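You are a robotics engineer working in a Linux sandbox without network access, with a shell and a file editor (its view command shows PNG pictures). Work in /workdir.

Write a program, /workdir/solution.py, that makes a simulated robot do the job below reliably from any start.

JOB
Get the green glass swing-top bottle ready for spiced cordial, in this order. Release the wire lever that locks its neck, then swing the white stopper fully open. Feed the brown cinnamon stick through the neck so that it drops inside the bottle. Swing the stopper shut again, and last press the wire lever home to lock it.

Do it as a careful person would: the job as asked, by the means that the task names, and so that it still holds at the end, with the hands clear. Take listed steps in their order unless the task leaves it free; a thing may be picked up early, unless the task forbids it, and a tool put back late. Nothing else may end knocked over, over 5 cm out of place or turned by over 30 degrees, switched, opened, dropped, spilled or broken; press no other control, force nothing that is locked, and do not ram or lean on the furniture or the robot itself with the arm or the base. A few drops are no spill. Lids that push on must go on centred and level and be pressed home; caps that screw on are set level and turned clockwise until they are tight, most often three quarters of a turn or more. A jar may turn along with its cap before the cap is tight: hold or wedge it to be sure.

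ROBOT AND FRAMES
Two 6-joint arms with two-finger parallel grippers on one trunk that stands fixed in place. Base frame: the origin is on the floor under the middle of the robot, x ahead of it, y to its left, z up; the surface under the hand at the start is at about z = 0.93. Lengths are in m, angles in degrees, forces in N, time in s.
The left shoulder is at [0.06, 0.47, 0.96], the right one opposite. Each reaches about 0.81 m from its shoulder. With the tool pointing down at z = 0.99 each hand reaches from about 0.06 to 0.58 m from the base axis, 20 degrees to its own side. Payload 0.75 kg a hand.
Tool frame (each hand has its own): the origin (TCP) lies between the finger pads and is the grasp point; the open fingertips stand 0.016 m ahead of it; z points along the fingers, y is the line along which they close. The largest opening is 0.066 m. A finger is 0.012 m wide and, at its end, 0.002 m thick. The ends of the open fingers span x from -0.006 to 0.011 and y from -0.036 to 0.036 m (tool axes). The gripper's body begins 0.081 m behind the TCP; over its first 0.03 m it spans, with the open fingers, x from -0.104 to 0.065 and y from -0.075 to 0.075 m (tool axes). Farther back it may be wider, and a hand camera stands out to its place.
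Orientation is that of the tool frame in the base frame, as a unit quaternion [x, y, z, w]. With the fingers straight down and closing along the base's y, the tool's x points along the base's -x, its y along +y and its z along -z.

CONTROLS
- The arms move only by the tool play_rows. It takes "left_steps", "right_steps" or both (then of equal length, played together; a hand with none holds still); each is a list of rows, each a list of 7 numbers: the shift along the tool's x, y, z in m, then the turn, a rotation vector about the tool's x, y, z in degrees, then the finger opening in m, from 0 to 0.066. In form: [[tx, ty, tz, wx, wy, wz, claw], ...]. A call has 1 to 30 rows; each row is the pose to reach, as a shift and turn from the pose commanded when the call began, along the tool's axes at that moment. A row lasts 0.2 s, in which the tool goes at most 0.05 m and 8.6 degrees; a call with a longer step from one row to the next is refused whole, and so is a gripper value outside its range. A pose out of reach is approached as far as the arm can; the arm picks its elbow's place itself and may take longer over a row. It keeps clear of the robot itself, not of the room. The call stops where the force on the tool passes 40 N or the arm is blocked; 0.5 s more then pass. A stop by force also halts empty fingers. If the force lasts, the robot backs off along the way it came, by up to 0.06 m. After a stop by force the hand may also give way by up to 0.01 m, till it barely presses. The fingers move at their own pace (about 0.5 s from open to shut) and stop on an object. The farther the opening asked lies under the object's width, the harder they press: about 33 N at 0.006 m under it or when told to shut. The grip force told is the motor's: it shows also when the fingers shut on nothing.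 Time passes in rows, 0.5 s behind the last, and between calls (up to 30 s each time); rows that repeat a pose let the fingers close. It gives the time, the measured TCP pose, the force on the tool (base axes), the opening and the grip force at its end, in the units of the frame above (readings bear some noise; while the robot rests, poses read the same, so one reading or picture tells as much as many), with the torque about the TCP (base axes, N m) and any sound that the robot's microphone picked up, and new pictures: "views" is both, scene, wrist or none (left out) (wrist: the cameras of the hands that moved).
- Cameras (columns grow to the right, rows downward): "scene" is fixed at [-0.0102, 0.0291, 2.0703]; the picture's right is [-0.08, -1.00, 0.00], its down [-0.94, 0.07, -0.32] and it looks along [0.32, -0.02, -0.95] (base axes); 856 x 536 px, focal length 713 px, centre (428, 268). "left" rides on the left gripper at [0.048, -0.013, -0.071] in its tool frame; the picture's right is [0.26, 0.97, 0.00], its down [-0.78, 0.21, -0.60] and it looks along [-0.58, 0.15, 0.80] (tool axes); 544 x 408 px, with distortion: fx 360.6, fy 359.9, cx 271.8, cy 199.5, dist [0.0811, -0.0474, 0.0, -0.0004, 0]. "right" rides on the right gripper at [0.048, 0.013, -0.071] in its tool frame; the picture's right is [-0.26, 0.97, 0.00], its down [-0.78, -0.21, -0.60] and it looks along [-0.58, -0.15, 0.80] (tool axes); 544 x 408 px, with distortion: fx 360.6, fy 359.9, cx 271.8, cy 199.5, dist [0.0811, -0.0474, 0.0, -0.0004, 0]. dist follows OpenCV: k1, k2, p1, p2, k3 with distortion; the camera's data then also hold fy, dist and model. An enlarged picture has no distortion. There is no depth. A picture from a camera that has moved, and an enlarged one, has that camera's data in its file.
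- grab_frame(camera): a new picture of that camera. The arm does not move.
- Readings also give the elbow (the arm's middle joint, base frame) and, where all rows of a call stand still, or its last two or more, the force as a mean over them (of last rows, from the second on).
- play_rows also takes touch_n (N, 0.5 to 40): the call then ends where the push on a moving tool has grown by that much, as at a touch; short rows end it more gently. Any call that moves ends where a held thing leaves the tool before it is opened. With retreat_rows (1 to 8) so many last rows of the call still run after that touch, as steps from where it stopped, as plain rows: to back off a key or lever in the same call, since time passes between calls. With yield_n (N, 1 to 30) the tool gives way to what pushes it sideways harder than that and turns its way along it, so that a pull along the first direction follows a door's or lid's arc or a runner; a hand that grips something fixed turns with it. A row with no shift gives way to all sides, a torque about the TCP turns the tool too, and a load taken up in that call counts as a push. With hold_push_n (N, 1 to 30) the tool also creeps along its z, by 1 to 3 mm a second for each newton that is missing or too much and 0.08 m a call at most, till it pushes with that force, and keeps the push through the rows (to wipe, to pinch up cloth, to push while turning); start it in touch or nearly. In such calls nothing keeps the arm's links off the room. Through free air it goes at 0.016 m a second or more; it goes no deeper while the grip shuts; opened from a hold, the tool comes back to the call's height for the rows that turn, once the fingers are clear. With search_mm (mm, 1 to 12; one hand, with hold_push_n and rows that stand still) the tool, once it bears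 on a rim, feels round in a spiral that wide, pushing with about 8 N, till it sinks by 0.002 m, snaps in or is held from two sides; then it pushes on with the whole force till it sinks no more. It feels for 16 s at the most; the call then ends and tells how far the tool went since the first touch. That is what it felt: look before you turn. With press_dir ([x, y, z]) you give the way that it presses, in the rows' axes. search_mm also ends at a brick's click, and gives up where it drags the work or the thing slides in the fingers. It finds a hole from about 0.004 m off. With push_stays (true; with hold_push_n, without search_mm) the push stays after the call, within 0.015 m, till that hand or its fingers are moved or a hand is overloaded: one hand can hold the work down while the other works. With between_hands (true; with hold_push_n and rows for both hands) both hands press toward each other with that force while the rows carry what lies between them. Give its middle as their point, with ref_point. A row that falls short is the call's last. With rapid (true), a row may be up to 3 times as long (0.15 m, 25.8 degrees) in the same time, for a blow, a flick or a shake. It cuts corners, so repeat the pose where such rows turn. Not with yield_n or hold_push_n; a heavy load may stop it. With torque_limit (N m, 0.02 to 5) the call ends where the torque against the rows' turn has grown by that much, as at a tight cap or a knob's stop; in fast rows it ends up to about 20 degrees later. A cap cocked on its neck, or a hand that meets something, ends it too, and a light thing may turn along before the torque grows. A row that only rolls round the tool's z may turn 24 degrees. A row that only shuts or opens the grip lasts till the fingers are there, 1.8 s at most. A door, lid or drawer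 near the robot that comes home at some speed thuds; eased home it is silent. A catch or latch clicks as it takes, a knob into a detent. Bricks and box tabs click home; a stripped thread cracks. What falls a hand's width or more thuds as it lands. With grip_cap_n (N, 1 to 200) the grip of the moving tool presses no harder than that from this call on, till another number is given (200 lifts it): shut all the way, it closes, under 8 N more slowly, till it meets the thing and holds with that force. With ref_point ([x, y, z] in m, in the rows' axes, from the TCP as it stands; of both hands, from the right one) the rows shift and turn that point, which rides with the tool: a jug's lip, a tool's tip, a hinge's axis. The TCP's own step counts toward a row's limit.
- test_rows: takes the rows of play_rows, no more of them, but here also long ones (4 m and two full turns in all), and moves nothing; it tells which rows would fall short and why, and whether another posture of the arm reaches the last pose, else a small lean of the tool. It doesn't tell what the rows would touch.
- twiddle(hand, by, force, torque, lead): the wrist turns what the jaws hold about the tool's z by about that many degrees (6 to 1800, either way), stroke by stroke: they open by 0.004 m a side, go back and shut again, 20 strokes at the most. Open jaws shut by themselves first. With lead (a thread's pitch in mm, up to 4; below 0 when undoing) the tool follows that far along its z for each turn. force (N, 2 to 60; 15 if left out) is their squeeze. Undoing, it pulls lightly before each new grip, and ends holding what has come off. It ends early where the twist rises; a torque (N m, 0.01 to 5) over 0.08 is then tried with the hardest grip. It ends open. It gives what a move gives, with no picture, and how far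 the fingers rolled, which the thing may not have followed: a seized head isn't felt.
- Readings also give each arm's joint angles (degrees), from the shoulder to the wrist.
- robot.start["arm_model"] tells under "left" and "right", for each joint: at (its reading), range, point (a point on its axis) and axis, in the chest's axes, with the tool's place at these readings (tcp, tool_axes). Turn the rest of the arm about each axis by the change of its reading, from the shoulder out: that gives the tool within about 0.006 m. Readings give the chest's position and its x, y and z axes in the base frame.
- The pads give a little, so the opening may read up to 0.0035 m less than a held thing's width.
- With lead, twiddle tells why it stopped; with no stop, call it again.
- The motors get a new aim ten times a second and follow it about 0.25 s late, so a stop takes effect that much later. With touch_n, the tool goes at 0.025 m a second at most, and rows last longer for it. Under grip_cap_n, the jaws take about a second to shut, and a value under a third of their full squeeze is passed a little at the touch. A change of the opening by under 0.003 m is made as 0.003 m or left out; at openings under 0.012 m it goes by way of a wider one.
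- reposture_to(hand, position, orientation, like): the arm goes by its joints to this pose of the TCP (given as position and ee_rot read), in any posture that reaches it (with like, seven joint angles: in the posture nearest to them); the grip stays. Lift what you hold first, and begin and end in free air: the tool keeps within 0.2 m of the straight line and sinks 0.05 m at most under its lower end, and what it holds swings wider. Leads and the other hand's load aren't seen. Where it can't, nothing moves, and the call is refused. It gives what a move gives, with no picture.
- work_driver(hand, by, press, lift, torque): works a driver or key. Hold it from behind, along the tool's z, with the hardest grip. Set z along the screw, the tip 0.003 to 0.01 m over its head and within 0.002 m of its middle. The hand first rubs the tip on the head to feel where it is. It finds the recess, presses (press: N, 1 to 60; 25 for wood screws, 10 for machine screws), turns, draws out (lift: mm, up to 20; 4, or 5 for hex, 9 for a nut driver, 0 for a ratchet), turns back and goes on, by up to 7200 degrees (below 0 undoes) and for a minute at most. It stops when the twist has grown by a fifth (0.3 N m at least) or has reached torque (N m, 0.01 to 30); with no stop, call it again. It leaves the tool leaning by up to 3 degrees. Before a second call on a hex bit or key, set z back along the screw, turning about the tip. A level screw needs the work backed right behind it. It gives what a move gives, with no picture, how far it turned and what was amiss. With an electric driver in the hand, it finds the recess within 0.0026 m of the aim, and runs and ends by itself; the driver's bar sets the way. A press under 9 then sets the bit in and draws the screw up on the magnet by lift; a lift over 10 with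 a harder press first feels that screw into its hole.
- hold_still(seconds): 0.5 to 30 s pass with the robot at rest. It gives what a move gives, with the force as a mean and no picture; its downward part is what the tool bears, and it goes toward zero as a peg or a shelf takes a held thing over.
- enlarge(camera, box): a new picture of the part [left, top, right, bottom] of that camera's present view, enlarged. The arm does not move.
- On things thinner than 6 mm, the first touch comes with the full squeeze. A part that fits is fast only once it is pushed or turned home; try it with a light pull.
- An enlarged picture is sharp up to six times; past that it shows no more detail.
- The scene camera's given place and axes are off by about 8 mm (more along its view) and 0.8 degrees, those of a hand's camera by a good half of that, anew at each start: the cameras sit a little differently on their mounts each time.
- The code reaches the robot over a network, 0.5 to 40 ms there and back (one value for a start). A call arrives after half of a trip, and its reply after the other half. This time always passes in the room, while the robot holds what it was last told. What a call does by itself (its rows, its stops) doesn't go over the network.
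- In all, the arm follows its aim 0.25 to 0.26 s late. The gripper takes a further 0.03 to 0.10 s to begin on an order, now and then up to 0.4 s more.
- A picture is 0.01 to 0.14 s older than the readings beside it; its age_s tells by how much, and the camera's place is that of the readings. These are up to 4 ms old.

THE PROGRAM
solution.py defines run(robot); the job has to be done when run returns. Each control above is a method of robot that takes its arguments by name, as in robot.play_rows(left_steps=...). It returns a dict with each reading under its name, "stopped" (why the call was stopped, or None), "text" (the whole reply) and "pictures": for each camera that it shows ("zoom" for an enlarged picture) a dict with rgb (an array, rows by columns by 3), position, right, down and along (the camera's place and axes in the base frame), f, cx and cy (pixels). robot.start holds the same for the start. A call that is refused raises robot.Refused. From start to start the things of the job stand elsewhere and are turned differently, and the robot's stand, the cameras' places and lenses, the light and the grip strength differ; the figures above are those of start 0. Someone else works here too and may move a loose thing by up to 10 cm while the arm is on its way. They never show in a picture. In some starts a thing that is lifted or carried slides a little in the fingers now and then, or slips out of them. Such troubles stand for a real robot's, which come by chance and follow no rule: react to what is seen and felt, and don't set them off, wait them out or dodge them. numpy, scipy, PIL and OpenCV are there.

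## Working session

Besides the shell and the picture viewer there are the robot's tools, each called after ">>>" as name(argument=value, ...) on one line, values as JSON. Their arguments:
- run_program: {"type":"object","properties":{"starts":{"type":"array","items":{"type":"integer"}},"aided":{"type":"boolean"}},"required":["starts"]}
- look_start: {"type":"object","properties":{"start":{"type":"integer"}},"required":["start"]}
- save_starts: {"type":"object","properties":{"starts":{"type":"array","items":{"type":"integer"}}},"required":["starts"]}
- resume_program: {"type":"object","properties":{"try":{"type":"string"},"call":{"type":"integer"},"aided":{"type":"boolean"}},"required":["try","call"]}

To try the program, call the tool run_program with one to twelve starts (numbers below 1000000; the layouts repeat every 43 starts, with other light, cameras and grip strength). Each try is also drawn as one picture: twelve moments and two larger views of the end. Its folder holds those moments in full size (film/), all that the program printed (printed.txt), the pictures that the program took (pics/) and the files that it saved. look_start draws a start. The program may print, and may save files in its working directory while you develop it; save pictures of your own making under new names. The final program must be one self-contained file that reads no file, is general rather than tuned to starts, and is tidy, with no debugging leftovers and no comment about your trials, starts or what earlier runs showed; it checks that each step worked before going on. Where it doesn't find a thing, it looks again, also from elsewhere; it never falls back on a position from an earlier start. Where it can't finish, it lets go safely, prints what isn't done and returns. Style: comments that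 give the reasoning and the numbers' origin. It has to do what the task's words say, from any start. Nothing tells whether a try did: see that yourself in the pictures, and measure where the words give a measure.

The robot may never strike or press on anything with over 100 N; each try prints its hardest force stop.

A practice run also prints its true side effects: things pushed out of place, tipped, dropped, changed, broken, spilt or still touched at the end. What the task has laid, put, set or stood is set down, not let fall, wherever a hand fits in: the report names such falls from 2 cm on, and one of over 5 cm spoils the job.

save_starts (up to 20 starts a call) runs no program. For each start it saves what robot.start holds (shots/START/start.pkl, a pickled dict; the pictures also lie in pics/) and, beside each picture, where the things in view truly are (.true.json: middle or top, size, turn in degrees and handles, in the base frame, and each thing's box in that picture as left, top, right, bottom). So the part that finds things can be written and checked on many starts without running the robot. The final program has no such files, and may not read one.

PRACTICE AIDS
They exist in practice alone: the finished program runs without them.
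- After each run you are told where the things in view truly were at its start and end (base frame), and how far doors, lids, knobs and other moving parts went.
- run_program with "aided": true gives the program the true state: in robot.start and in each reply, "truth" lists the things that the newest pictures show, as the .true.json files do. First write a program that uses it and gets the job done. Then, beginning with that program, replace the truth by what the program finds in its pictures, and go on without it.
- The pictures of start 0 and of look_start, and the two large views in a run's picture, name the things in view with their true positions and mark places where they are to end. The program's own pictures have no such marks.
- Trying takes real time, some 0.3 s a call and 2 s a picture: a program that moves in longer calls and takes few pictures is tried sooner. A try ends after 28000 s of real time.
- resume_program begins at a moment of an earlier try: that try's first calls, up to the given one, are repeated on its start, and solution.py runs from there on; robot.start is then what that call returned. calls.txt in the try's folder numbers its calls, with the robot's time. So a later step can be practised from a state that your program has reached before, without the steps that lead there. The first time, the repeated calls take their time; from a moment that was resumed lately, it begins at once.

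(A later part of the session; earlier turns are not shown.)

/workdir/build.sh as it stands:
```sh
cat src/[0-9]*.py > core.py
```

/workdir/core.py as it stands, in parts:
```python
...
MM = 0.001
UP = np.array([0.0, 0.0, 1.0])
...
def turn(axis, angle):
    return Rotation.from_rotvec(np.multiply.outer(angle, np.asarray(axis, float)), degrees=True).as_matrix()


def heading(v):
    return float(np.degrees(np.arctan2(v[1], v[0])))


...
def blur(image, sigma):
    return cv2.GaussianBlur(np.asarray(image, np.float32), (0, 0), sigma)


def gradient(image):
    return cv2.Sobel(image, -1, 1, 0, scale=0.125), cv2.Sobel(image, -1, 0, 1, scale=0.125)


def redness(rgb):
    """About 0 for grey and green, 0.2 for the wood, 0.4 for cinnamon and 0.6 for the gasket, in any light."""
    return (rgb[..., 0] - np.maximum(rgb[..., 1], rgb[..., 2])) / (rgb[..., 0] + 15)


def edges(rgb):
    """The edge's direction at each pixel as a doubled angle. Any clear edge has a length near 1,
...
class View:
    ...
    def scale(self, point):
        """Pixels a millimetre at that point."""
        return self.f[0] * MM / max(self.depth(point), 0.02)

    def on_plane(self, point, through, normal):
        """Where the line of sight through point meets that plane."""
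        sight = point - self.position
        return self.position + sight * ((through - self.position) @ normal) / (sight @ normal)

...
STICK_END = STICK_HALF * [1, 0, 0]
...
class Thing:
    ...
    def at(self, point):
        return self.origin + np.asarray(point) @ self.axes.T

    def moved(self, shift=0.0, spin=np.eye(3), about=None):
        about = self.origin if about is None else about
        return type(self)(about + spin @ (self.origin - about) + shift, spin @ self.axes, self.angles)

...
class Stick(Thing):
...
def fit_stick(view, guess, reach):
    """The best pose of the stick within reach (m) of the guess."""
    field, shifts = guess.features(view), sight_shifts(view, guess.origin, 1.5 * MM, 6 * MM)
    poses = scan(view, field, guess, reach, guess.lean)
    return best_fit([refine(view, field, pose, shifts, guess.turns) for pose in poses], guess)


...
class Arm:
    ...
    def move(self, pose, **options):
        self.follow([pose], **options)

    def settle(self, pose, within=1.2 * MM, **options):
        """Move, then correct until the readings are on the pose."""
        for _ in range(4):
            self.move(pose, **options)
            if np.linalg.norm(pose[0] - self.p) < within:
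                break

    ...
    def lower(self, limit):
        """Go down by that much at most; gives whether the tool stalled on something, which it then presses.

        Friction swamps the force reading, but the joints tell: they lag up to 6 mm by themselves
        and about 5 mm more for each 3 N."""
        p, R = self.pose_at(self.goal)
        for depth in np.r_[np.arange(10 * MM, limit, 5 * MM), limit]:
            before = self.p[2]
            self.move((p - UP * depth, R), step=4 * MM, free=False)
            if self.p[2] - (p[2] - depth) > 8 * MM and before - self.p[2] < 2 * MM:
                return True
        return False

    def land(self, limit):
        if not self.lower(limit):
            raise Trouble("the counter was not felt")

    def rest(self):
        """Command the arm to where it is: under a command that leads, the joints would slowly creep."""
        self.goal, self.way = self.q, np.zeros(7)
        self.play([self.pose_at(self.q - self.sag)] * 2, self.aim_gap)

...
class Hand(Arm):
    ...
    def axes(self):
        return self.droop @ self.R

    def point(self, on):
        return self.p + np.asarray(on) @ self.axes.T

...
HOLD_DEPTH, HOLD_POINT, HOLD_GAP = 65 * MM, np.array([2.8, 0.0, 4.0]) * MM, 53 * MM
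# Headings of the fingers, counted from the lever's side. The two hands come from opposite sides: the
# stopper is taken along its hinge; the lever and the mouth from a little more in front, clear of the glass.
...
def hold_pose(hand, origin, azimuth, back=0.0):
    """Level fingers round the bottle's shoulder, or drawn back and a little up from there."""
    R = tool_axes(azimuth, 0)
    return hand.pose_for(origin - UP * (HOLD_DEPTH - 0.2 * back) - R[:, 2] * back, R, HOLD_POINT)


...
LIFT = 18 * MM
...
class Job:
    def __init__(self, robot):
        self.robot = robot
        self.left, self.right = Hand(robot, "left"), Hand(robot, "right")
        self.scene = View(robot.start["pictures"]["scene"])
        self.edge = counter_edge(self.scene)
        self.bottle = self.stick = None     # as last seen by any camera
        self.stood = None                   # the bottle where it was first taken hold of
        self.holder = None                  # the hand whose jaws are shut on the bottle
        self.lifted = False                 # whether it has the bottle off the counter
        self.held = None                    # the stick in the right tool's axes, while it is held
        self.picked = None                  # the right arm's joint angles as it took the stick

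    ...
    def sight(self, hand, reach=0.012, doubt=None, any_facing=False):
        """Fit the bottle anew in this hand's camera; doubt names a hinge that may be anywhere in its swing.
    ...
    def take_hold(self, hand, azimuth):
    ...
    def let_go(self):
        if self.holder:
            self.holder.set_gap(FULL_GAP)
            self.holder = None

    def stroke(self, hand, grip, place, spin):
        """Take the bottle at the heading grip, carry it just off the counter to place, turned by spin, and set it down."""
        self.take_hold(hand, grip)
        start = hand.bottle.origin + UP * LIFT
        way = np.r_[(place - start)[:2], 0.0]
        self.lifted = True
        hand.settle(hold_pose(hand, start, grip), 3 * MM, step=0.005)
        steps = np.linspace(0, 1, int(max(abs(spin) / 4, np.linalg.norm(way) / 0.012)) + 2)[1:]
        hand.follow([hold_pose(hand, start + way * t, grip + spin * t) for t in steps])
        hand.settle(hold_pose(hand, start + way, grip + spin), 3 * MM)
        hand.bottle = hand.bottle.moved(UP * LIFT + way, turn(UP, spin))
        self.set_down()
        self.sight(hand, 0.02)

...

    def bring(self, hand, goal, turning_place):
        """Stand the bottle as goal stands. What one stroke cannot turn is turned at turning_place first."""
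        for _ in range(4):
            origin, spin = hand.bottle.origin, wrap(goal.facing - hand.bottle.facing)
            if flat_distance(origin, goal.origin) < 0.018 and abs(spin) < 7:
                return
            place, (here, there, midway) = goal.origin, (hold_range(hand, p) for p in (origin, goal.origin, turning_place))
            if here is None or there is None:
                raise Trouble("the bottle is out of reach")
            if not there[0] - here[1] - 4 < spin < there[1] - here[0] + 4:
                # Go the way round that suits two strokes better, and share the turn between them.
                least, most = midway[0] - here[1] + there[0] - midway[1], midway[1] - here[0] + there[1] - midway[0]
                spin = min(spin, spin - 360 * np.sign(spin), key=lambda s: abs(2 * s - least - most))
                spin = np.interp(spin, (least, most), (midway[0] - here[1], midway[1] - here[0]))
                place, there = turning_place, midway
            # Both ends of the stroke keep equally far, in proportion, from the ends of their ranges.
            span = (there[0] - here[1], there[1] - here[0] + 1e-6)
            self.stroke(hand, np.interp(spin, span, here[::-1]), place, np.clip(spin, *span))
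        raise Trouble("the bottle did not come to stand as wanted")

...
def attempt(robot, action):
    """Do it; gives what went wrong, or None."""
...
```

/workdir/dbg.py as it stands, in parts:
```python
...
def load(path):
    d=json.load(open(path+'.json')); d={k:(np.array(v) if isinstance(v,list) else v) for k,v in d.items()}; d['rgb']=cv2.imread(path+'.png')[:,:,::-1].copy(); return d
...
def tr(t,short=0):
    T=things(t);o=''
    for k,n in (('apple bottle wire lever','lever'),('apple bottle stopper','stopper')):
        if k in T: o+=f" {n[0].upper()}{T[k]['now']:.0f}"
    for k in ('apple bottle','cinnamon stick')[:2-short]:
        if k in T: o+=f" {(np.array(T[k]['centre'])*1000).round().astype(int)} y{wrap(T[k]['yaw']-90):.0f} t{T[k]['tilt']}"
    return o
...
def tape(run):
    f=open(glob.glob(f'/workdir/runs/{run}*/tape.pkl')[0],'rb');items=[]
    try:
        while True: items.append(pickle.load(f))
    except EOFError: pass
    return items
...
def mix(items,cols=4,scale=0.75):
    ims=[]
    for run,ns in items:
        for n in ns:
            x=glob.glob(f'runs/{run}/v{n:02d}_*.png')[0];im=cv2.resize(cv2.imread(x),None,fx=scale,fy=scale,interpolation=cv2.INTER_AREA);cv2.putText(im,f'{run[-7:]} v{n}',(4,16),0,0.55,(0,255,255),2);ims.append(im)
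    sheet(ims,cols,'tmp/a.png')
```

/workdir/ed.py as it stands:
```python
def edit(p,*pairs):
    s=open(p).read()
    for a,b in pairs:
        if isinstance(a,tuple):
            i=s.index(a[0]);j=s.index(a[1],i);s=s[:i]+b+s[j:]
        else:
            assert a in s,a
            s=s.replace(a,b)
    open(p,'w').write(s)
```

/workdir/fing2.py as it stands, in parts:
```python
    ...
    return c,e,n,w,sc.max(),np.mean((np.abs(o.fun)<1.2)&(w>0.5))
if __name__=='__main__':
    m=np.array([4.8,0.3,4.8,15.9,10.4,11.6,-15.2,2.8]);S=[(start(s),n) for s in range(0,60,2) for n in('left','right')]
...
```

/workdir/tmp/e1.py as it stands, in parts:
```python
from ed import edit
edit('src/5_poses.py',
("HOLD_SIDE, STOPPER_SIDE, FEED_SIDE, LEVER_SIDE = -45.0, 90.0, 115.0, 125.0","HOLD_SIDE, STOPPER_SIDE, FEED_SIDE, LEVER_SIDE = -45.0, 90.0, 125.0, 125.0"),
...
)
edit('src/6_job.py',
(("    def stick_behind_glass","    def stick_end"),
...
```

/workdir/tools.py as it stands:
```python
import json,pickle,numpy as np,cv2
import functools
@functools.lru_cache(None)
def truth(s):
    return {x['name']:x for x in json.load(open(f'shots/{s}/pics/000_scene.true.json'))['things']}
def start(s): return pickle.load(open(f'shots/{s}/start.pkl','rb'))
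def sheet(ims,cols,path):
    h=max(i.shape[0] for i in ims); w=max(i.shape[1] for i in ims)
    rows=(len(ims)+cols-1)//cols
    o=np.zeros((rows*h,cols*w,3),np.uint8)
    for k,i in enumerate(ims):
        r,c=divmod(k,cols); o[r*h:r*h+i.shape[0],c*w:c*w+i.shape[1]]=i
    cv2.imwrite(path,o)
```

```bash
cd /workdir && grep -E "^#(12[0-9]|13[0-2]|16[0-9]|17[01]) " runs/024_start1/moves.txt | cut -c1-170; python - <<'EOF'
from dbg import *
it=tape('024_start1')
for n in list(range(124,133))+list(range(163,172)):
    name,r=it[n];print(n,name,r.get('right_finger_gap'),r.get('right_finger_force'),r.get('right_position'),r.get('heard'),r.get('stopped'))
mix([('024_start1',[27,33])],2,1.0)
EOF
```

```text
#120 r p=[ 0.4751 -0.2041  1.0156] e=[ 0.2  0.2 -0.4] gap=0.0656 q=[ 33.  28.   0.  58.  -0.  94. -37.] sag=[-0.1  1.   0.   0.5  0.1 -0.  -0.1] {}
#122 r p=[ 0.5089 -0.2156  0.9693] e=[1.6 0.2 1.6] gap=0.0656 q=[ 30.  33.   0.  58.  -0.  88. -45.] sag=[-0.1  1.1 -0.   0.1 -0.2  0.1  0.1] {}
#123 r p=[ 0.5078 -0.2152  0.9684] e=[0.5 0.6 0.7] gap=0.0656 q=[ 30.  33.   0.  58.   0.  88. -45.] sag=[-0.1  1.2 -0.  -0.1 -0.1  0.1 -0.1] {}
#125 r p=[ 0.5069 -0.2063  0.9609] e=[ 0.5 -0.2 -2.9] gap=0.0464 q=[ 31.  35.   0.  58.  -0.  88. -43.] sag=[-0.1  1.4  0.  -0.1 -0.2  0.  -0. ] {'gap': 0.026}
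#126 r p=[ 0.506  -0.2052  0.9616] e=[-0.4  0.9 -2.2] gap=0.0291 q=[ 31.  35.   0.  57.   0.  88. -43.] sag=[-0.   1.7 -0.  -0.3 -0.1  0.2 -0.1] {'gap': 0.026}
#127 r p=[ 0.5053 -0.2066  0.9582] e=[-1.1 -0.5 -5.6] gap=0.0264 q=[ 31.  35.  -0.  58.   0.  88. -43.] sag=[-0.   2.  -0.   0.2 -0.1 -0.  -0.1] {'gap': 0.026}
#128 r p=[ 0.5052 -0.2076  0.9615] e=[-1.2 -1.5 -2.3] gap=0.0264 q=[ 31.  34.  -0.  58.  -0.  88. -43.] sag=[-0.1  1.8 -0.   0.9 -0.1 -0.3 -0.1] {'gap': 0.026}
#129 r p=[ 0.5081 -0.206   0.9619] e=[1.7 0.1 8.1] gap=0.0264 q=[ 31.  34.  -0.  58.  -0.  87. -43.] sag=[-0.1  1.8 -0.   0.9 -0.1 -0.3 -0.1] {'step': 0.004, 'free': Fals
#131 r p=[ 0.4912 -0.2163  1.0204] e=[0.3 0.3 0.7] gap=0.0 q=[ 31.  30.  -0.  55.  -0.  95. -43.] sag=[-0.1  2.  -0.   0.4 -0.1 -0.  -0.1] {'step': 0.01}
#161 r p=[ 0.5058 -0.215   0.9765] e=[-1.4  0.5  8.5] gap=0.066 q=[ 30.  32.   0.  59.   0.  88. -45.] sag=[ 0.   1.3 -0.  -0.1 -0.   0.2  0.1] {}
#162 r p=[ 0.5074 -0.2161  0.9667] e=[ 0.2 -0.6 -1.3] gap=0.066 q=[ 30.  33.   0.  59.  -0.  88. -45.] sag=[ 0.   1.3  0.   0.1 -0.1  0.   0. ] {}
#164 r p=[ 0.5057 -0.2071  0.9633] e=[-0.6 -1.2  0.1] gap=0.0506 q=[ 31.  34.  -0.  58.  -0.  88. -43.] sag=[-0.   1.1  0.   0.4 -0.1  0.   0. ] {'gap': 0.026}
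#165 r p=[ 0.5059 -0.2052  0.9622] e=[-0.4  0.7 -1. ] gap=0.0323 q=[ 31.  35.   0.  58.   0.  88. -43.] sag=[-0.   1.2  0.   0.4  0.1  0.   0.1] {'gap': 0.026}
#166 r p=[ 0.5064 -0.2057  0.9624] e=[ 0.1  0.2 -0.8] gap=0.026 q=[ 31.  35.   0.  57.  -0.  88. -43.] sag=[-0.   1.3  0.   0.3  0.1  0.1 -0.1] {'gap': 0.026}
#167 r p=[ 0.5067 -0.2055  0.9546] e=[0.4 0.4 1.4] gap=0.026 q=[ 31.  35.   0.  59.  -0.  86. -43.] sag=[-0.   1.3  0.   0.3  0.1  0.1 -0.1] {'step': 0.004, 'free': False
#168 r p=[ 0.5065 -0.2056  0.951 ] e=[0.2 0.3 2.8] gap=0.026 q=[ 31.  35.  -0.  60.  -0.  86. -43.] sag=[-0.   1.3  0.   0.3  0.1  0.1 -0.1] {'step': 0.004, 'free': False
#169 r p=[ 0.5066 -0.2054  0.946 ] e=[0.3 0.5 2.8] gap=0.026 q=[ 31.  35.  -0.  60.  -0.  85. -43.] sag=[-0.   1.3  0.   0.3  0.1  0.1 -0.1] {'step': 0.004, 'free': False
#170 r p=[ 0.507  -0.2055  0.9458] e=[0.7 0.4 7.6] gap=0.0255 q=[ 31.  35.  -0.  61.  -0.  84. -43.] sag=[-0.   1.3  0.   0.3  0.1  0.1 -0.1] {'step': 0.004, 'free': Fals
#171 r p=[ 0.5071 -0.2055  0.9458] e=[ 0.8  0.4 12.6] gap=0.0253 q=[ 31.  34.   0.  61.  -0.  84. -43.] sag=[-0.   1.3  0.   0.3  0.1  0.1 -0.1] {'step': 0.004, 'free': F
124 play_rows 0.0084 19.7 [0.4239, 0.0116, 1.1017] None None
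125 enlarge None None None None None
126 play_rows 0.0084 20.2 [0.4173, 0.0466, 1.1321] None None
127 play_rows 0.0084 20.2 [0.4177, 0.0479, 1.1266] None None
128 play_rows 0.0084 20.0 [0.4173, 0.0477, 1.1242] None None
129 enlarge None None None None None
130 enlarge None None None None None
131 play_rows 0.0084 20.0 [0.4063, 0.0938, 1.1777] None None
132 play_rows 0.0084 19.8 [0.4059, 0.0942, 1.1779] None None
163 play_rows 0.066 0.0 [0.3346, 0.0153, 1.1462] None None
164 play_rows 0.066 0.0 [0.3344, 0.0142, 1.1478] None None
165 enlarge None None None None None
166 play_rows 0.066 0.0 [0.3461, 0.0656, 1.1455] None None
167 play_rows 0.066 0.1 [0.3471, 0.0678, 1.1432] None None
168 enlarge None None None None None
169 play_rows 0.066 0.0 [0.3585, 0.1086, 1.1356] None None
170 enlarge None None None None None
171 play_rows 0.031 0.0 [0.3586, 0.1097, 1.1359] None None
```

```bash
cd /workdir && cat > tmp/e2.py <<'EOF'
from ed import edit
edit('src/4_arm.py',
("""        for depth in np.r_[np.arange(10 * MM, limit, 5 * MM), limit]:
            before = self.p[2]
            self.move((p - UP * depth, R), step=4 * MM, free=False)
            if self.p[2]""","""        for count, depth in enumerate(np.r_[np.arange(10 * MM, limit, 5 * MM), limit]):
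            before = self.p[2]
            self.move((p - UP * depth, R), step=4 * MM, free=False)
            # All of the first step may go into overcoming the joints' friction.
            if count and self.p[2]"""))
edit('src/5_poses.py',
("# Headings of the fingers, counted","""# The shoulder's width grows by so much for each millimetre down: if the bottle slides, the jaws' gap tells.
TAPER = 0.63
# Headings of the fingers, counted"""))
edit('src/6_job.py',
("        self.lifted = False                 # whether it has the bottle off the counter\n",
 "        self.lifted = None                  # while the bottle is off the counter: the holder as it was before\n"),
(("    def stroke(","    def bring("),
'''    def carry(self, hand, grip, place, spin):
        """Take the held bottle just off the counter to place, turned by spin; or as far as it stays put in the jaws.

        If it slides down, its base drags and it leans. One leg of the way leans it by 10 degrees; 18 would topple it."""
        start, self.lifted = hand.bottle.origin + UP * LIFT, copy.copy(hand)
        way = np.r_[(place - start)[:2], 0.0]

        def pose(t):
            return hold_pose(hand, start + way * t + UP * self.slid(), grip + spin * t)

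        hand.settle(pose(0), 3 * MM, step=0.005)
        if self.slid() > 2 * MM:
            hand.settle(pose(0), 3 * MM, step=0.005)
        most = 12 * MM
        for t in np.linspace(0, 1, int(max(abs(spin) / 24, np.linalg.norm(way) / 0.024)) + 2)[1:]:
            if self.slid() > most:
                return
            most = min(most, self.slid() + 4 * MM) if t == 1 else min(12 * MM, self.slid() + 4 * MM)
            hand.move(pose(t), step=0.012, swing=4)

    def slid(self):
        """How far the bottle has slid down in the jaws since it was lifted."""
        return (self.lifted.gap - self.holder.gap) / TAPER

    def set_down(self):
        hand, before = self.holder, self.lifted
        hand.land(LIFT + 0.04)
        hand.sag = before.sag
        hand.rest()
        shift = hand.point(HOLD_POINT) - before.point(HOLD_POINT) - UP * self.slid()
        hand.bottle = hand.bottle.moved(shift, turn(UP, heading(hand.axes[:, 2]) - heading(before.axes[:, 2])))
        self.lifted = None
        self.let_go()

    def stroke(self, hand, grip, place, spin):
        """Take the bottle at the heading grip, carry it, set it down however far that went, and see where it stands."""
        self.take_hold(hand, grip)
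        attempt(self.robot, lambda: self.carry(hand, grip, place, spin))
        self.set_down()
        self.sight(hand, 0.03)

'''),
("            most = min(most, self.slid() + 4 * MM) if t == 1 else min(12 * MM, self.slid() + 4 * MM)\n","            most = min(12 * MM, self.slid() + 4 * MM)\n"),
("        for _ in range(4):\n            origin, spin = hand.bottle.origin","        for _ in range(8):\n            origin, spin = hand.bottle.origin"),
("            self.lifted = False\n            self.let_go()","            self.lifted = None\n            self.let_go()"),
)
EOF
PYTHONPATH=. python tmp/e2.py; sh build.sh; grep -n "lifted" core.py; for s in 16 22 26 31 1 37 19 38 18 4 42; do echo $s $(grep -c enter_mouth runs/024_start$s/log.txt) $(grep -h "held \[" runs/024_start$s/log.txt | tail -1 | cut -c1-130) ; done
```

```text
1116:        self.lifted = None                  # while the bottle is off the counter: the holder as it was before
1326:        start, self.lifted = hand.bottle.origin + UP * LIFT, copy.copy(hand)
1343:        """How far the bottle has slid down in the jaws since it was lifted."""
1344:        return (self.lifted.gap - self.holder.gap) / TAPER
1347:        hand, before = self.holder, self.lifted
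1353:        self.lifted = None
1650:            if self.lifted:
1653:            self.lifted = None
1658:        if self.lifted or self.holder is self.right:
16 1 #141 held [-1.8 0. 14.3] [ 0.96 -0. -0.27] out 30.2 end [-0.1 0.1 5.4] mid [-0. -0. 40.] [-1. 0. 41.] b=0.54
22 1 #160 held [-6. 0. 12.2] [ 1. -0. 0.09] out 26.2 end [-0.4 0.6 8.7] mid [-0. 0. 44.] [ 0. -3. 44.] b=0.44
26 2 #231 held [-3.7 -0. 13.5] [ 1. -0. -0.08] out 28.5 end [-0.7 4.4 7.3] mid [-1. 4. 42.] [-1. 2. 44.] b=0.56
31 1 #143 held [-4.2 0. 14.2] [ 0.98 -0. -0.17] out 27.9 end [-0.2 0.1 7.2] mid [-0. -0. 42.] [ 1. 0. 42.] b=0.48
1 1 #191 held [-3.7 0. 13.1] [ 1. -0. -0.02] out 28.5 end [1.3 0.1 6. ] mid [ 1. 0. 41.] [ 2. 1. 38.] b=0.55
37 1 #220 held [-3.6 0. 14.2] [ 0.98 -0. -0.18] out 28.5 end [1.5 0.1 3.4] mid [ 2. 0. 38.] [ 1. -2. 40.] b=0.44
19 1 #145 held [-4.8 -0. 13.6] [ 1. -0. -0.08] out 27.4 end [-1.1 -1. 6.1] mid [-1. -1. 41.] [-2. -2. 42.] b=0.57
38 1 #150 held [-4.3 -0. 14. ] [ 0.99 -0. -0.14] out 27.8 end [0. 0.5 5.4] mid [ 0. 1. 40.] [ 0. 0. 40.] b=0.56
18 1 #159 held [-4. -0. 13.7] [ 1. -0. -0.1] out 28.2 end [0.3 0.4 4.9] mid [ 0. 0. 40.] [ 1. -2. 39.] b=0.53
4 1 #123 held [-4.2 -0. 13.5] [ 1. -0. -0.07] out 28.0 end [-1.1 0.7 5.4] mid [-1. 1. 40.] [-1. 0. 40.] b=0.48
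42 1 #140 held [-3.9 0. 13.6] [ 1. -0. -0.08] out 28.3 end [-0.2 0.3 5.1] mid [-0. 0. 40.] [-1. -2. 39.] b=0.54
```

```bash
cd /workdir && cut -c1-150 runs/024_start26/log.txt | awk '/enter_mouth/{f=1} f' | head -24; grep -E "^#(21[0-9]|22[0-9]|23[0-9]) " runs/024_start26/moves.txt | cut -c1-75,115-200
```

```text
#194 enter_mouth  0.0
#198 v42 d [0 1 1] [ 395   92 1194] tilt [ -1.2 -56.7] psi 85 =0.88 |  [ 393   93 1187] y86 t96
#198    held [-3.7  0.  13.5] [ 1.   -0.   -0.08] out 28.5 end [ 0.1  0.5 12.3] mid [-0.  0. 47.] [-1. -2. 50.] b=0.37
#199 v43 d [ 0 -7 -1] [ 395   85 1192] tilt [ -1.5 -57.3] psi 84 =0.53 |  [ 393   93 1187] y86 t96
#199    held [-3.7  0.  13.5] [ 1.   -0.   -0.08] out 28.5 end [-0.1 -6.1 12.3] mid [-0. -6. 47.] [-1. -2. 50.] b=0.58
#204 v44 d [ 0 -1  1] [ 396   97 1187] tilt [ -1.5 -56.9] psi 89 =0.88 |  [ 394   99 1180] y86 t96
#204    held [-3.7 -0.  13.5] [ 1.   -0.   -0.08] out 28.5 end [0.8 0.1 5.3] mid [ 1. -0. 40.] [ 0.  4. 43.] b=0.37
#205 v45 d [ 0  3 -1] [ 396  101 1185] tilt [ -1.6 -56.9] psi 90 =0.61 |  [ 394   99 1180] y86 t96
#205    held [-3.7 -0.  13.5] [ 1.   -0.   -0.08] out 28.5 end [0.8 6.6 5.3] mid [ 1.  7. 40.] [ 0.  4. 43.] b=0.56
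#210 v46 d [ 0 -8  0] [ 395   83 1190] tilt [ -1.4 -57.3] psi -106 =0.54 |  [ 392   92 1183] y87 t96
#210    held [-3.7 -0.  13.5] [ 1.   -0.   -0.08] out 28.5 end [-0.7 -8.3  9.1] mid [-1. -8. 44.] [-2. -3. 46.] b=0.59
#215 v47 d [ 0  5 -1] [ 396  105 1186] tilt [ -1.5 -57. ] psi 88 =0.60 |  [ 394  101 1181] y86 t96
#215    held [-3.7 -0.  13.5] [ 1.   -0.   -0.08] out 28.5 end [0.8 8.7 6.2] mid [ 1.  9. 41.] [ 0.  6. 44.] b=0.54
#219 enter_mouth  -0.005
#224 v48 d [ 0 -1  1] [ 396   95 1194] tilt [ -1.4 -56.9] psi 89 =0.88 |  [ 394   97 1188] y86 t96
#224    held [-3.7  0.  13.5] [ 1.   -0.   -0.08] out 28.5 end [ 0.9  4.3 12.6] mid [ 1.  4. 48.] [ 1.  2. 51.] b=0.37
#225 v49 d [ 0 -3 -2] [ 396   92 1192] tilt [ -1.6 -56.9] psi 90 =0.62 |  [ 394   97 1188] y86 t96
#225    held [-3.7  0.  13.5] [ 1.   -0.   -0.08] out 28.5 end [ 0.8  5.  12.6] mid [ 1.  5. 48.] [ 1.  2. 51.] b=0.57
#230 v50 d [ 0 -1  1] [ 395   95 1189] tilt [ -1.2 -56.9] psi 88 =0.88 |  [ 392   97 1182] y86 t96
#230    held [-3.7 -0.  13.5] [ 1.   -0.   -0.08] out 28.5 end [-0.7  4.9  7.3] mid [-1.  5. 42.] [-1.  2. 45.] b=0.38
#231 v51 d [ 0 -4 -3] [ 395   92 1185] tilt [ -1.4 -57. ] psi 89 =0.62 |  [ 392   97 1181] y86 t96
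#231    held [-3.7 -0.  13.5] [ 1.   -0.   -0.08] out 28.5 end [-0.7  4.4  7.3] mid [-1.  4. 42.] [-1.  2. 44.] b=0.56
#235 v52 d [ 0  2 -1] [ 395   93 1145] tilt [-0.9 -0.3] psi -36 L59 S129 =0.44 |  L59 S130 [ 393   95 1033] y-38 t0
#237 v53 d [1 0 0] [ 395   93 1145] tilt [0.  0.2] psi -35 L59 S130 =0.43 |  L59 S130 [ 393   95 1033] y-38 t0
#211 r p=[0.3944 0.0832 1.1874] e=[-0.4 -3.   5.1] gap=0.0084 q=[  47.   260.1  1.2 -0.   0.6 -0.1  0.1  0. ] {'step': 0.004}
#212 r p=[0.3944 0.0861 1.184 ] e=[-0.4 -0.1  1.7] gap=0.0084 q=[  47.   270.   1.1 -0.   0.8  0.5 -0.  -0.6] {'step': 0.004}
#213 r p=[0.3944 0.0867 1.1842] e=[-0.4  0.5  1.9] gap=0.0084 q=[  47.   270.   1.2 -0.   0.5  0.3  0.1 -0.5] {'step': 0.004}
#214 r p=[0.3955 0.0867 1.1826] e=[0.7 0.5 0.3] gap=0.0084 q=[  47.   27.    1.3 -0.   0.2 -0.1 -0.1 -0.2] {'step': 0.004}
#216 r p=[0.3953 0.0855 1.1739] e=[ 0.5 -0.7  1.6] gap=0.0084 q=[  47.   270.   1.3 -0.   0.2 -0.1 -0.1 -0.2] {'step': 0.004, 'free': False}
#217 r p=[0.395  0.0852 1.1721] e=[ 0.2 -1.   4.8] gap=0.0084 q=[  47.   270.   1.3 -0.   0.2 -0.1 -0.1 -0.2] {'step': 0.004, 'free': False}
#218 r p=[0.395  0.0847 1.1721] e=[ 0.2 -1.5  8. ] gap=0.0084 q=[  47.   270.   1.3 -0.   0.2 -0.1 -0.1 -0.2] {'step': 0.004, 'free': False}
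#219 r p=[0.3955 0.0866 1.1829] e=[ 0.5  1.9 -7.2] gap=0.0084 q=[  47.   270.1  1.7 -0.   0.3 -0.1  0.1 -0.1] {'step': 0.005}
#220 r p=[0.3947 0.0837 1.1855] e=[-0.3  0.9 -3.2] gap=0.0084 q=[  47.   260.2  1.8 -0.   0.5 -0.3 -0.1 -0. ] {'step': 0.004}
#221 r p=[0.3961 0.0826 1.1873] e=[ 1.1 -0.2 -1.4] gap=0.0084 q=[  47.   260.1  1.9 -0.   0.5 -0.  -0.  -0.1] {'step': 0.004}
#222 r p=[0.3964 0.0826 1.1886] e=[ 1.4 -0.2 -0.1] gap=0.0084 q=[  47.   260.   1.9 -0.   0.5  0.  -0.1 -0.1] {'step': 0.004}
#223 r p=[0.3957 0.0822 1.189 ] e=[ 0.7 -0.6  0.3] gap=0.0084 q=[  47.   260.1  1.9 -0.   0.4 -0.1 -0.1 -0.1] {'step': 0.004}
#226 r p=[0.3936 0.0818 1.1844] e=[-1.5 -0.4  1.7] gap=0.0084 q=[  47.   260.   1.8 -0.   0.5 -0.3  0.  -0. ] {'step': 0.004}
#227 r p=[0.3954 0.082  1.1847] e=[ 0.3 -0.2  2. ] gap=0.0084 q=[  47.   260.   1.6 -0.   0.4 -0.3 -0.2  0.1] {'step': 0.004}
#228 r p=[0.3949 0.082  1.1845] e=[-0.2 -0.2  1.8] gap=0.0084 q=[  47.   260.   1.5 -0.   0.4 -0.2 -0.3  0.2] {'step': 0.004}
#229 r p=[0.3942 0.0821 1.1836] e=[-0.9 -0.1  0.9] gap=0.0084 q=[  47.   260.1  1.4 -0.   0.4 -0.4 -0.3  0.2] {'step': 0.004}
#232 r p=[0.3941 0.0813 1.1776] e=[-1.  -0.9  4.9] gap=0.0084 q=[  47.   260.1  1.4 -0.   0.4 -0.4 -0.3  0.2] {'step': 0.004, 'free': False}
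#233 r p=[0.3935 0.0811 1.1731] e=[-1.6 -1.1  5.4] gap=0.0084 q=[  47.   260.1  1.4 -0.   0.4 -0.4 -0.3  0.2] {'step': 0.004, 'free': False}
#234 r p=[0.3939 0.0814 1.1686] e=[-1.2 -0.8  5.2] gap=0.0084 q=[  47.   260.1  1.4 -0.   0.4 -0.4 -0.3  0.2] {'step': 0.004, 'free': False}
#236 r p=[0.3941 0.0814 1.1633] e=[-1.  -0.8  5.6] gap=0.0084 q=[  47.   270.1  1.4 -0.   0.4 -0.4 -0.3  0.2] {'step': 0.004, 'free': False}
```

```bash
cd /workdir && python - <<'EOF'
from dbg import *
mix([('024_start26',[43,45,46,47,49,51])],3,0.9)
EOF
```

```text
(no output)
```

View /workdir/tmp/a.png

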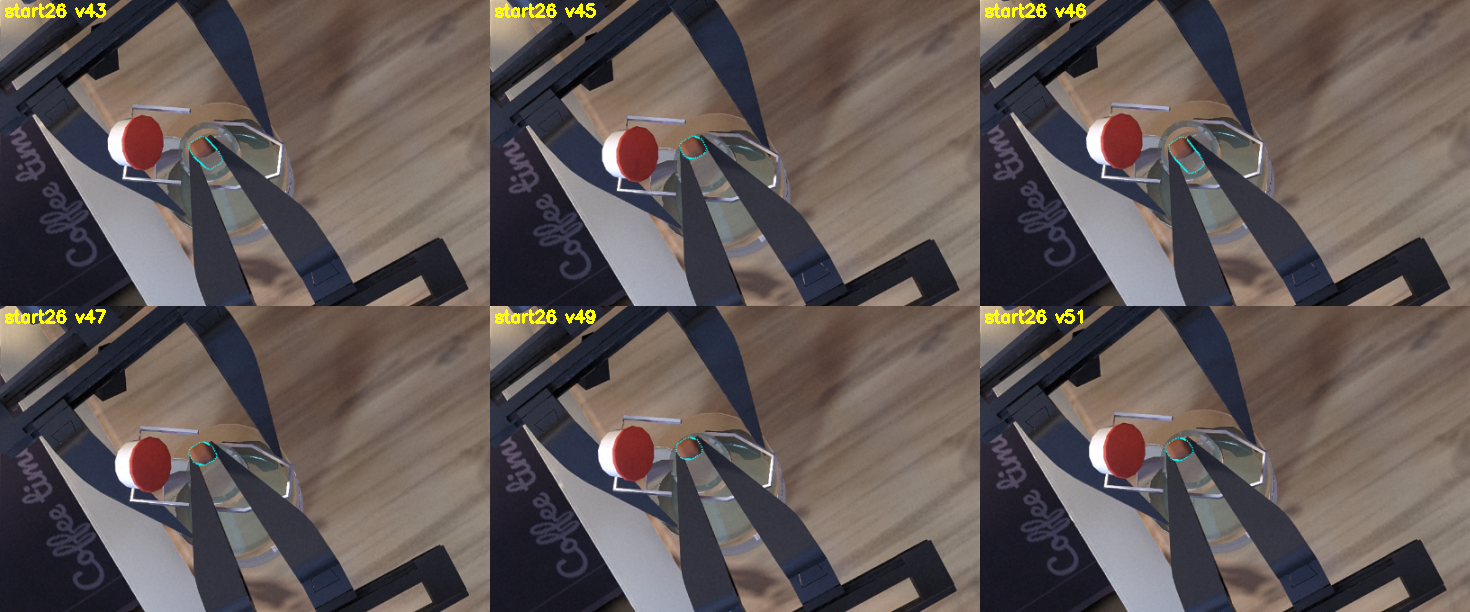

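```bash
cd /workdir && cat > t15.py <<'EOF'
from dbg import *
import re
from multiprocessing import Pool
def feat2(self,view):
    red = np.maximum(redness(blur(view.rgb, 0.7)), 0);px=view.scale(self.origin)
    slope = np.stack(gradient(blur(red, 0.4 * px + 0.5)), -1)
    slope /= np.linalg.norm(slope, axis=-1, keepdims=True) + 0.02 / px
    k=2*int(1.5*px)+1
    near=np.clip(cv2.dilate(blur(red,1.0),np.ones((k,k)))/0.25,0,1)
    return np.dstack([edges(blur(view.rgb, 0.7))*near[...,None], slope]) * view.clear[..., None]
F0=Stick.features
def one(f):
    v,g,e,t,n=pickle.load(open(f,'rb'))
    if not isinstance(g,HeldStick) or v.size[0]==544 or 'cinnamon stick' not in t or 'apple bottle' not in t: return None
    o=[]
    for F in (F0,feat2):
        Stick.features=F;s=fit_stick(v,g,0.015);end=g.at(STICK_END)
        E=v.on_plane(s.at(STICK_END),end,UP);M=v.on_plane(s.origin,g.origin,UP)
        o.append((s.score,(E-end)[:2]*1e3,(M-g.origin)[:2]*1e3))
    return f,o,t['cinnamon stick'],t['apple bottle'],g
if __name__=='__main__':
    fs=sorted(glob.glob('runs/02[34]_start*/look*.pkl'),key=lambda x:(x.split('/')[1],int(x.split('look')[1][:-4])))
    R=[r for r in Pool(2).map(one,fs) if r];pickle.dump(R,open('tmp/t15.pkl','wb'));print(R[0][2])
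    for f,o,t,b,g in R: print(f[5:-4],*['%.2f %s %s |'%(s,E.round(0),M.round(0)) for s,E,M in o],t['tilt'],t['yaw'])
EOF
time python t15.py
```

```text
{'name': 'cinnamon stick', 'centre': [0.389, 0.004, 1.184], 'size': [0.01, 0.07, 0.008], 'yaw': 170.0, 'tilt': 95, 'foot_top_z': [1.149, 1.22]}
023_start10/look32 0.47 [ 8. -1.] [ 8. -3.] | 0.47 [ 8. -1.] [ 8. -3.] | 95 170.0
023_start10/look34 0.45 [-13.   5.] [-14.   2.] | 0.46 [-7.  3.] [-7. -0.] | 95 170.0
023_start10/look35 0.69 [ 7. -2.] [ 6. -5.] | 0.70 [ 7. -2.] [ 6. -5.] | 95 170.0
023_start10/look36 0.45 [-7.  2.] [-7. -1.] | 0.45 [-7.  2.] [-7. -1.] | 95 169.0
023_start16/look61 0.70 [-1. -1.] [-1. -1.] | 0.66 [-1.  0.] [-1. -1.] | 90 -11.0
023_start16/look63 0.69 [-0.  1.] [-0.  0.] | 0.69 [-0.  1.] [-0.  0.] | 91 -11.0
023_start16/look66 0.73 [0. 2.] [-0.  2.] | 0.71 [0. 2.] [-0.  2.] | 90 -11.0
023_start16/look68 0.71 [-0. -0.] [-1.  0.] | 0.69 [-0. -0.] [-1.  0.] | 90 -11.0
023_start16/look70 0.69 [ 0. -0.] [-0.  0.] | 0.68 [ 0. -0.] [-0.  0.] | 90 -11.0
023_start16/look72 0.71 [1. 0.] [0. 1.] | 0.68 [1. 0.] [0. 1.] | 90 -11.0
023_start16/look75 0.69 [-0. -0.] [-0. -1.] | 0.68 [-0. -0.] [-0. -1.] | 91 -13.0
023_start16/look77 0.69 [1. 1.] [0. 0.] | 0.65 [1. 2.] [1. 1.] | 91 -13.0
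023_start16/look80 0.70 [1. 1.] [0. 1.] | 0.69 [1. 1.] [0. 1.] | 90 -11.0
023_start16/look82 0.67 [0. 1.] [-0.  1.] | 0.67 [0. 1.] [-0.  1.] | 90 -11.0
023_start16/look112 0.71 [-1. -1.] [-2. -1.] | 0.63 [-1.  0.] [-1. -0.] | 90 -12.0
023_start16/look114 0.65 [-0.  1.] [-1.  1.] | 0.65 [-0.  1.] [-1.  1.] | 90 -12.0
023_start23/look30 0.72 [-1.  1.] [-2. -0.] | 0.72 [-1.  1.] [-2. -0.] | 97 -9.0
023_start23/look32 0.71 [1. 0.] [ 0. -1.] | 0.78 [1. 0.] [-1. -4.] | 97 -9.0
023_start26/look49 0.67 [0. 0.] [-0. -3.] | 0.65 [0. 0.] [-0. -3.] | 94 165.0
023_start26/look51 0.66 [-1.  0.] [-1. -2.] | 0.64 [-1.  0.] [-1. -2.] | 94 166.0
023_start26/look55 0.67 [ 1. -1.] [ 1. -3.] | 0.66 [ 1. -1.] [ 1. -3.] | 94 165.0
023_start26/look57 0.65 [-0.  0.] [-0. -3.] | 0.63 [-0.  0.] [-0. -3.] | 94 166.0
023_start26/look59 0.66 [-1.  1.] [-2. -2.] | 0.64 [-1.  1.] [-1. -2.] | 94 166.0
023_start26/look61 0.68 [ 1. -0.] [ 1. -3.] | 0.67 [ 1. -0.] [ 1. -3.] | 94 166.0
023_start26/look63 0.68 [0. 0.] [-0. -2.] | 0.66 [0. 1.] [-0. -2.] | 94 166.0
023_start26/look66 0.69 [-0.  0.] [-0. -2.] | 0.66 [-0.  0.] [-0. -2.] | 93 165.0
023_start26/look97 0.73 [0. 1.] [ 0. -1.] | 0.72 [0. 1.] [ 0. -1.] | 93 169.0
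023_start26/look99 0.74 [-0. -0.] [-1. -2.] | 0.73 [-0. -0.] [-1. -2.] | 93 169.0
023_start3/look31 0.75 [5. 1.] [ 3. -2.] | 0.75 [5. 1.] [ 3. -2.] | 96 167.0
023_start3/look33 0.71 [ 0. -0.] [-1. -3.] | 0.71 [ 0. -0.] [-1. -3.] | 96 167.0
023_start3/look35 0.74 [-1.  0.] [-2. -2.] | 0.74 [-1.  0.] [-2. -2.] | 96 167.0
023_start3/look37 0.74 [ 0. -1.] [-1. -4.] | 0.74 [ 0. -1.] [-1. -4.] | 96 168.0
023_start3/look39 0.64 [-0.  0.] [-1.  0.] | 0.64 [-0.  0.] [-1.  0.] | 96 167.0
023_start3/look41 0.62 [ 0. -0.] [-0. -0.] | 0.62 [ 0. -0.] [-0. -0.] | 96 167.0
024_start1/look39 0.61 [-2. -3.] [-2. -3.] | 0.61 [-2. -3.] [-2. -3.] | 89 1.0
024_start1/look41 0.63 [1. 0.] [1. 0.] | 0.63 [1. 0.] [1. 0.] | 89 1.0
024_start16/look32 0.65 [-1.  0.] [-2. -0.] | 0.65 [-1.  0.] [-2. -0.] | 91 -2.0
024_start16/look34 0.64 [-0. -0.] [-1. -1.] | 0.64 [-0. -0.] [-1. -1.] | 91 -2.0
024_start18/look36 0.66 [-1. -1.] [-1. -3.] | 0.66 [-1. -1.] [-1. -3.] | 94 176.0
024_start18/look38 0.66 [ 0. -0.] [-0. -3.] | 0.66 [-0. -0.] [-0. -3.] | 94 176.0
024_start19/look31 0.69 [2. 2.] [ 2. -1.] | 0.69 [2. 2.] [ 2. -1.] | 94 1.0
024_start19/look33 0.71 [-0. -0.] [-1. -3.] | 0.71 [-0. -0.] [-1. -3.] | 94 2.0
024_start22/look36 0.68 [1. 4.] [1. 0.] | 0.68 [1. 4.] [1. 0.] | 95 -170.0
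024_start22/look38 0.68 [0. 0.] [ 0. -3.] | 0.68 [0. 0.] [ 0. -3.] | 96 -170.0
024_start26/look43 0.53 [-0. -7.] [ 0. -7.] | 0.62 [-0. -0.] [-0. -4.] | 96 176.0
024_start26/look45 0.61 [-0.  7.] [-0.  3.] | 0.61 [-0.  7.] [-0.  3.] | 96 176.0
024_start26/look46 0.54 [ 0. -8.] [ 0. -8.] | 0.59 [-0.  0.] [ 0. -4.] | 96 177.0
024_start26/look47 0.60 [-0.  8.] [-0.  5.] | 0.60 [-0.  8.] [-0.  5.] | 96 176.0
024_start26/look49 0.62 [-0.  1.] [-0. -3.] | 0.62 [-0.  1.] [-0. -3.] | 96 176.0
024_start26/look51 0.62 [ 0. -0.] [ 0. -4.] | 0.62 [ 0. -0.] [ 0. -4.] | 96 176.0
024_start31/look32 0.64 [-1. -1.] [-1. -2.] | 0.65 [-1. -1.] [-1. -2.] | 91 -172.0
024_start31/look34 0.66 [-1. -0.] [-0. -1.] | 0.66 [-1. -0.] [-0. -1.] | 91 -172.0
024_start37/look44 0.50 [-1.  1.] [-1. -1.] | 0.49 [-1.  1.] [-1. -1.] | 94 -176.0
024_start37/look46 0.48 [ 0. -0.] [ 0. -3.] | 0.48 [ 0. -0.] [ 0. -3.] | 94 -176.0
024_start38/look33 0.68 [1. 1.] [ 1. -0.] | 0.68 [1. 1.] [ 1. -0.] | 91 3.0
024_start38/look35 0.67 [-0. -0.] [-0. -1.] | 0.67 [-0. -0.] [-0. -1.] | 91 3.0
024_start4/look28 0.72 [-0. -1.] [ 0. -2.] | 0.72 [-0. -1.] [ 0. -2.] | 92 -172.0
024_start4/look30 0.71 [-0.  0.] [-0. -1.] | 0.72 [-0.  0.] [-0. -1.] | 92 -171.0
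024_start42/look34 0.58 [ 1. -2.] [ 1. -4.] | 0.58 [ 1. -2.] [ 1. -4.] | 93 3.0
024_start42/look36 0.60 [-0. -0.] [-1. -2.] | 0.60 [-0. -0.] [-1. -2.] | 93 3.0
real	0m12.076s
user	0m18.952s
sys	0m2.587s
```

```bash
cd /workdir && cut -c1-150 runs/023_start10/log.txt | awk '/enter_mouth/{f=1} f' | head -18; python - <<'EOF'
from dbg import *
mix([('023_start10',[32,34,35,36]),('024_start37',[44,46])],3,0.9)
EOF
```

```text
#139 enter_mouth  0.0
#141 v31 d [1 4 2] [ 396    1 1195] tilt [-12.5 -55.2] psi 73 =0.87 |  [ 389    4 1185] y80 t95
#141    held [-7.3  0.  13.7] [ 1.   -0.   -0.07] out 24.8 end [ 0.8  0.4 11.7] mid [ 1.  0. 47.] [ 3.  0. 48.] b=0.37
#142 v32 d [ 7 -2 -6] [ 402   -3 1187] tilt [-13.2 -55.6] psi 75 =0.47 |  [ 389    4 1184] y80 t95
#142    held [-7.3  0.  13.7] [ 1.   -0.   -0.07] out 24.8 end [ 9.2 -0.2 11.7] mid [ 9. -0. 47.] [ 3.  0. 47.] b=0.55
#146 v33 d [0 0 1] [ 387    0 1188] tilt [-12.9 -55.5] psi 77 =0.87 |  [ 380    5 1178] y80 t95
#146    held [-7.5 -0.  13.7] [ 1.   -0.   -0.07] out 24.7 end [0.4 0.1 5. ] mid [ 0.  0. 40.] [-6.  1. 41.] b=0.38
#147 v34 d [-13   2   4] [ 373    1 1191] tilt [-12.8 -55.7] psi 77 =0.45 |  [ 380    4 1178] y80 t95
#147    held [-7.5 -0.  13.7] [ 1.   -0.   -0.07] out 24.7 end [-13.   5.   5.] mid [-13.   5.  40.] [-6.  0. 41.] b=0.55
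#150 v35 d [ 6 -4 -3] [ 405  -10 1184] tilt [-13.  -55.6] psi 74 =0.69 |  [ 394   -1 1179] y80 t95
#150    held [-7.5 -0.  13.7] [ 1.   -0.   -0.07] out 24.7 end [ 7.6 -2.2  5.9] mid [ 8. -2. 41.] [ 8. -5. 42.] b=0.57
#155 v36 d [-7 -1 -1] [ 385   -5 1188] tilt [-12.9 -55.6] psi 79 =0.45 |  [ 386    1 1180] y79 t95
#155    held [-7.5 -0.  13.7] [ 1.   -0.   -0.07] out 24.7 end [-6.2  1.9  7.3] mid [-6.  2. 42.] [ 0. -3. 43.] b=0.57
#160 v37 d [-5  6  0] [ 394    0 1146] tilt [1.2 0.7] psi -36 L57 S130 =0.51 |  L57 S130 [ 386    4 1033] y-37 t0
#162 heard  thud
#169 v38 d [11  9 -1] [321  61 933] tilt [-0.2 -1.2] psi 82 =0.16 |  [383  15 968] y120 t66
#170 v39 d [-8 -6  1] [356  52 935] tilt [-0.1  0.5] psi 111 =0.14 |  [383  15 968] y120 t66
#171 v40 d [-9  2 -4] [ 383 -304  930] tilt [-0.3 11.9] psi -0 =0.46 |  [383  15 968] y120 t66
```

View /workdir/tmp/a.png

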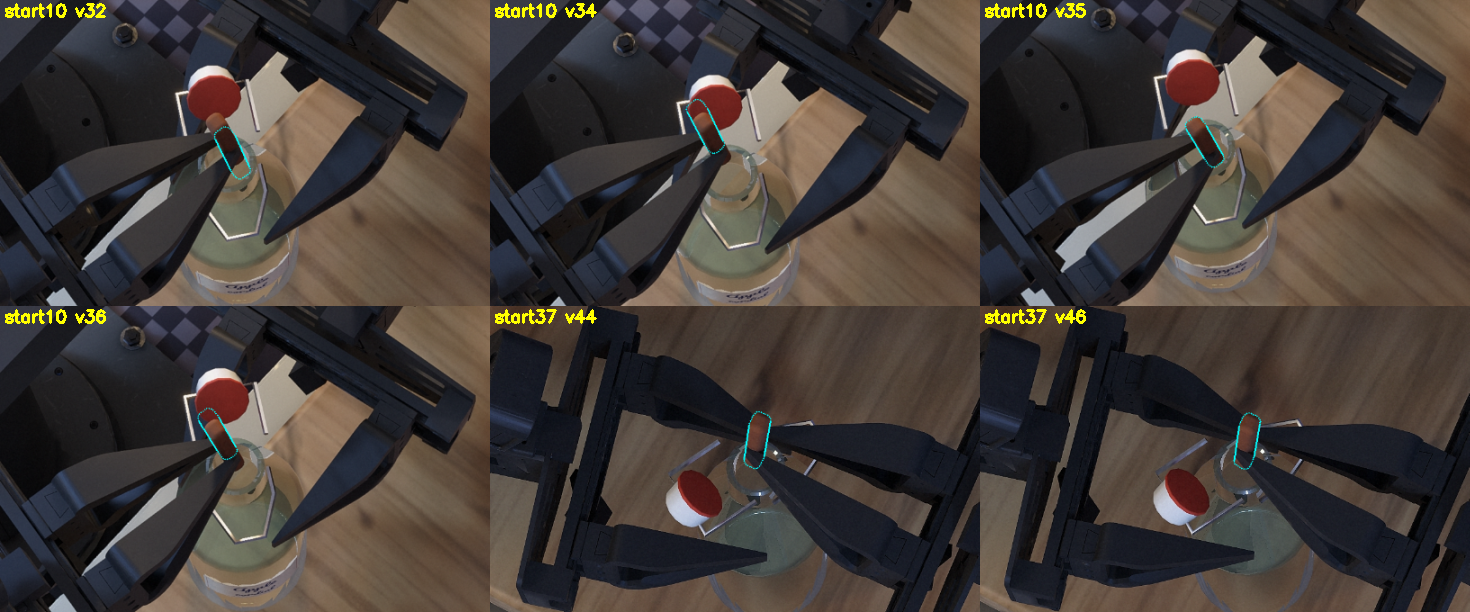

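```bash
cd /workdir && for r in runs/02[34]_start*; do echo $r $(awk '/enter_mouth/{f=1} f&&/held \[/{c++; if(c<=2) print}' $r/log.txt | sed 's/.* end /end /; s/b=.*/ ||/' | tr -s ' '); done
```

```text
runs/023_start10 end [ 0.8 0.4 11.7] mid [ 1. 0. 47.] [ 3. 0. 48.] || end [ 9.2 -0.2 11.7] mid [ 9. -0. 47.] [ 3. 0. 47.] ||
runs/023_start16 end [0.4 0.2 9.5] mid [ 1. 0. 45.] [-2. -1. 46.] || end [-0.6 -0.9 9.5] mid [-1. -1. 45.] [-2. -1. 47.] ||
runs/023_start22
runs/023_start23 end [0.6 0.5 9.5] mid [ 1. 1. 45.] [-2. -1. 46.] || end [-0.7 1.5 9.5] mid [-1. 2. 45.] [-2. -2. 47.] ||
runs/023_start26 end [ 0.5 0.1 11.3] mid [ 1. 0. 46.] [ 0. -2. 48.] || end [ 0.7 0.1 11.3] mid [ 1. 0. 46.] [ 0. -2. 48.] ||
runs/023_start3 end [ 1.8 -0.6 11.7] mid [ 2. -1. 47.] [ 5. -3. 45.] || end [ 6.3 0.3 11.7] mid [ 6. 0. 47.] [ 5. -3. 45.] ||
runs/024_start1 end [-0.1 0.5 13. ] mid [ 0. 0. 48.] [-1. -2. 46.] || end [-2.5 -2.6 13. ] mid [-2. -3. 48.] [-2. -2. 47.] ||
runs/024_start16 end [-0.4 0.5 10.7] mid [-0. 1. 46.] [-3. 1. 47.] || end [-1.7 0.8 10.7] mid [-2. 1. 46.] [-3. 1. 48.] ||
runs/024_start18 end [ 0. 0.1 12.6] mid [ 0. 0. 48.] [ 0. -3. 46.] || end [-1.2 -0.7 12.6] mid [-1. -1. 48.] [ 0. -3. 47.] ||
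runs/024_start19 end [1.4 0.3 9.9] mid [ 1. 0. 45.] [ 3. 1. 44.] || end [3.8 1.9 9.9] mid [ 4. 2. 45.] [ 3. 1. 43.] ||
runs/024_start22 end [-0.1 1. 11.6] mid [ 0. 1. 47.] [ 2. 1. 48.] || end [ 1.2 4.9 11.6] mid [ 1. 5. 47.] [ 1. 1. 48.] ||
runs/024_start26 end [ 0.1 0.5 12.3] mid [-0. 0. 47.] [-1. -2. 50.] || end [-0.1 -6.1 12.3] mid [-0. -6. 47.] [-1. -2. 50.] ||
runs/024_start31 end [ 0.5 0.1 12.3] mid [ 1. 0. 47.] [ 0. -2. 48.] || end [-0.6 -1.1 12.3] mid [-0. -1. 47.] [ 1. -1. 47.] ||
runs/024_start32
runs/024_start37 end [ 0.2 -0.5 12.1] mid [ 0. -1. 47.] [-1. -1. 48.] || end [-0.6 0.7 12.1] mid [-1. 1. 47.] [-1. -1. 48.] ||
runs/024_start38 end [-1.1 0.2 12.2] mid [-1. 0. 47.] [ 0. 1. 47.] || end [ 0.1 1.3 12.2] mid [ 0. 1. 47.] [ 0. 1. 46.] ||
runs/024_start4 end [ 0.6 0.3 11. ] mid [ 1. 0. 46.] [ 0. -1. 46.] || end [ 0.4 -1. 11. ] mid [ 0. -1. 46.] [ 0. -2. 46.] ||
runs/024_start42 end [ 0.3 0. 12.7] mid [ 0. 0. 48.] [ 1. -4. 46.] || end [ 1.7 -2. 12.7] mid [ 2. -2. 48.] [ 1. -4. 46.] ||
```

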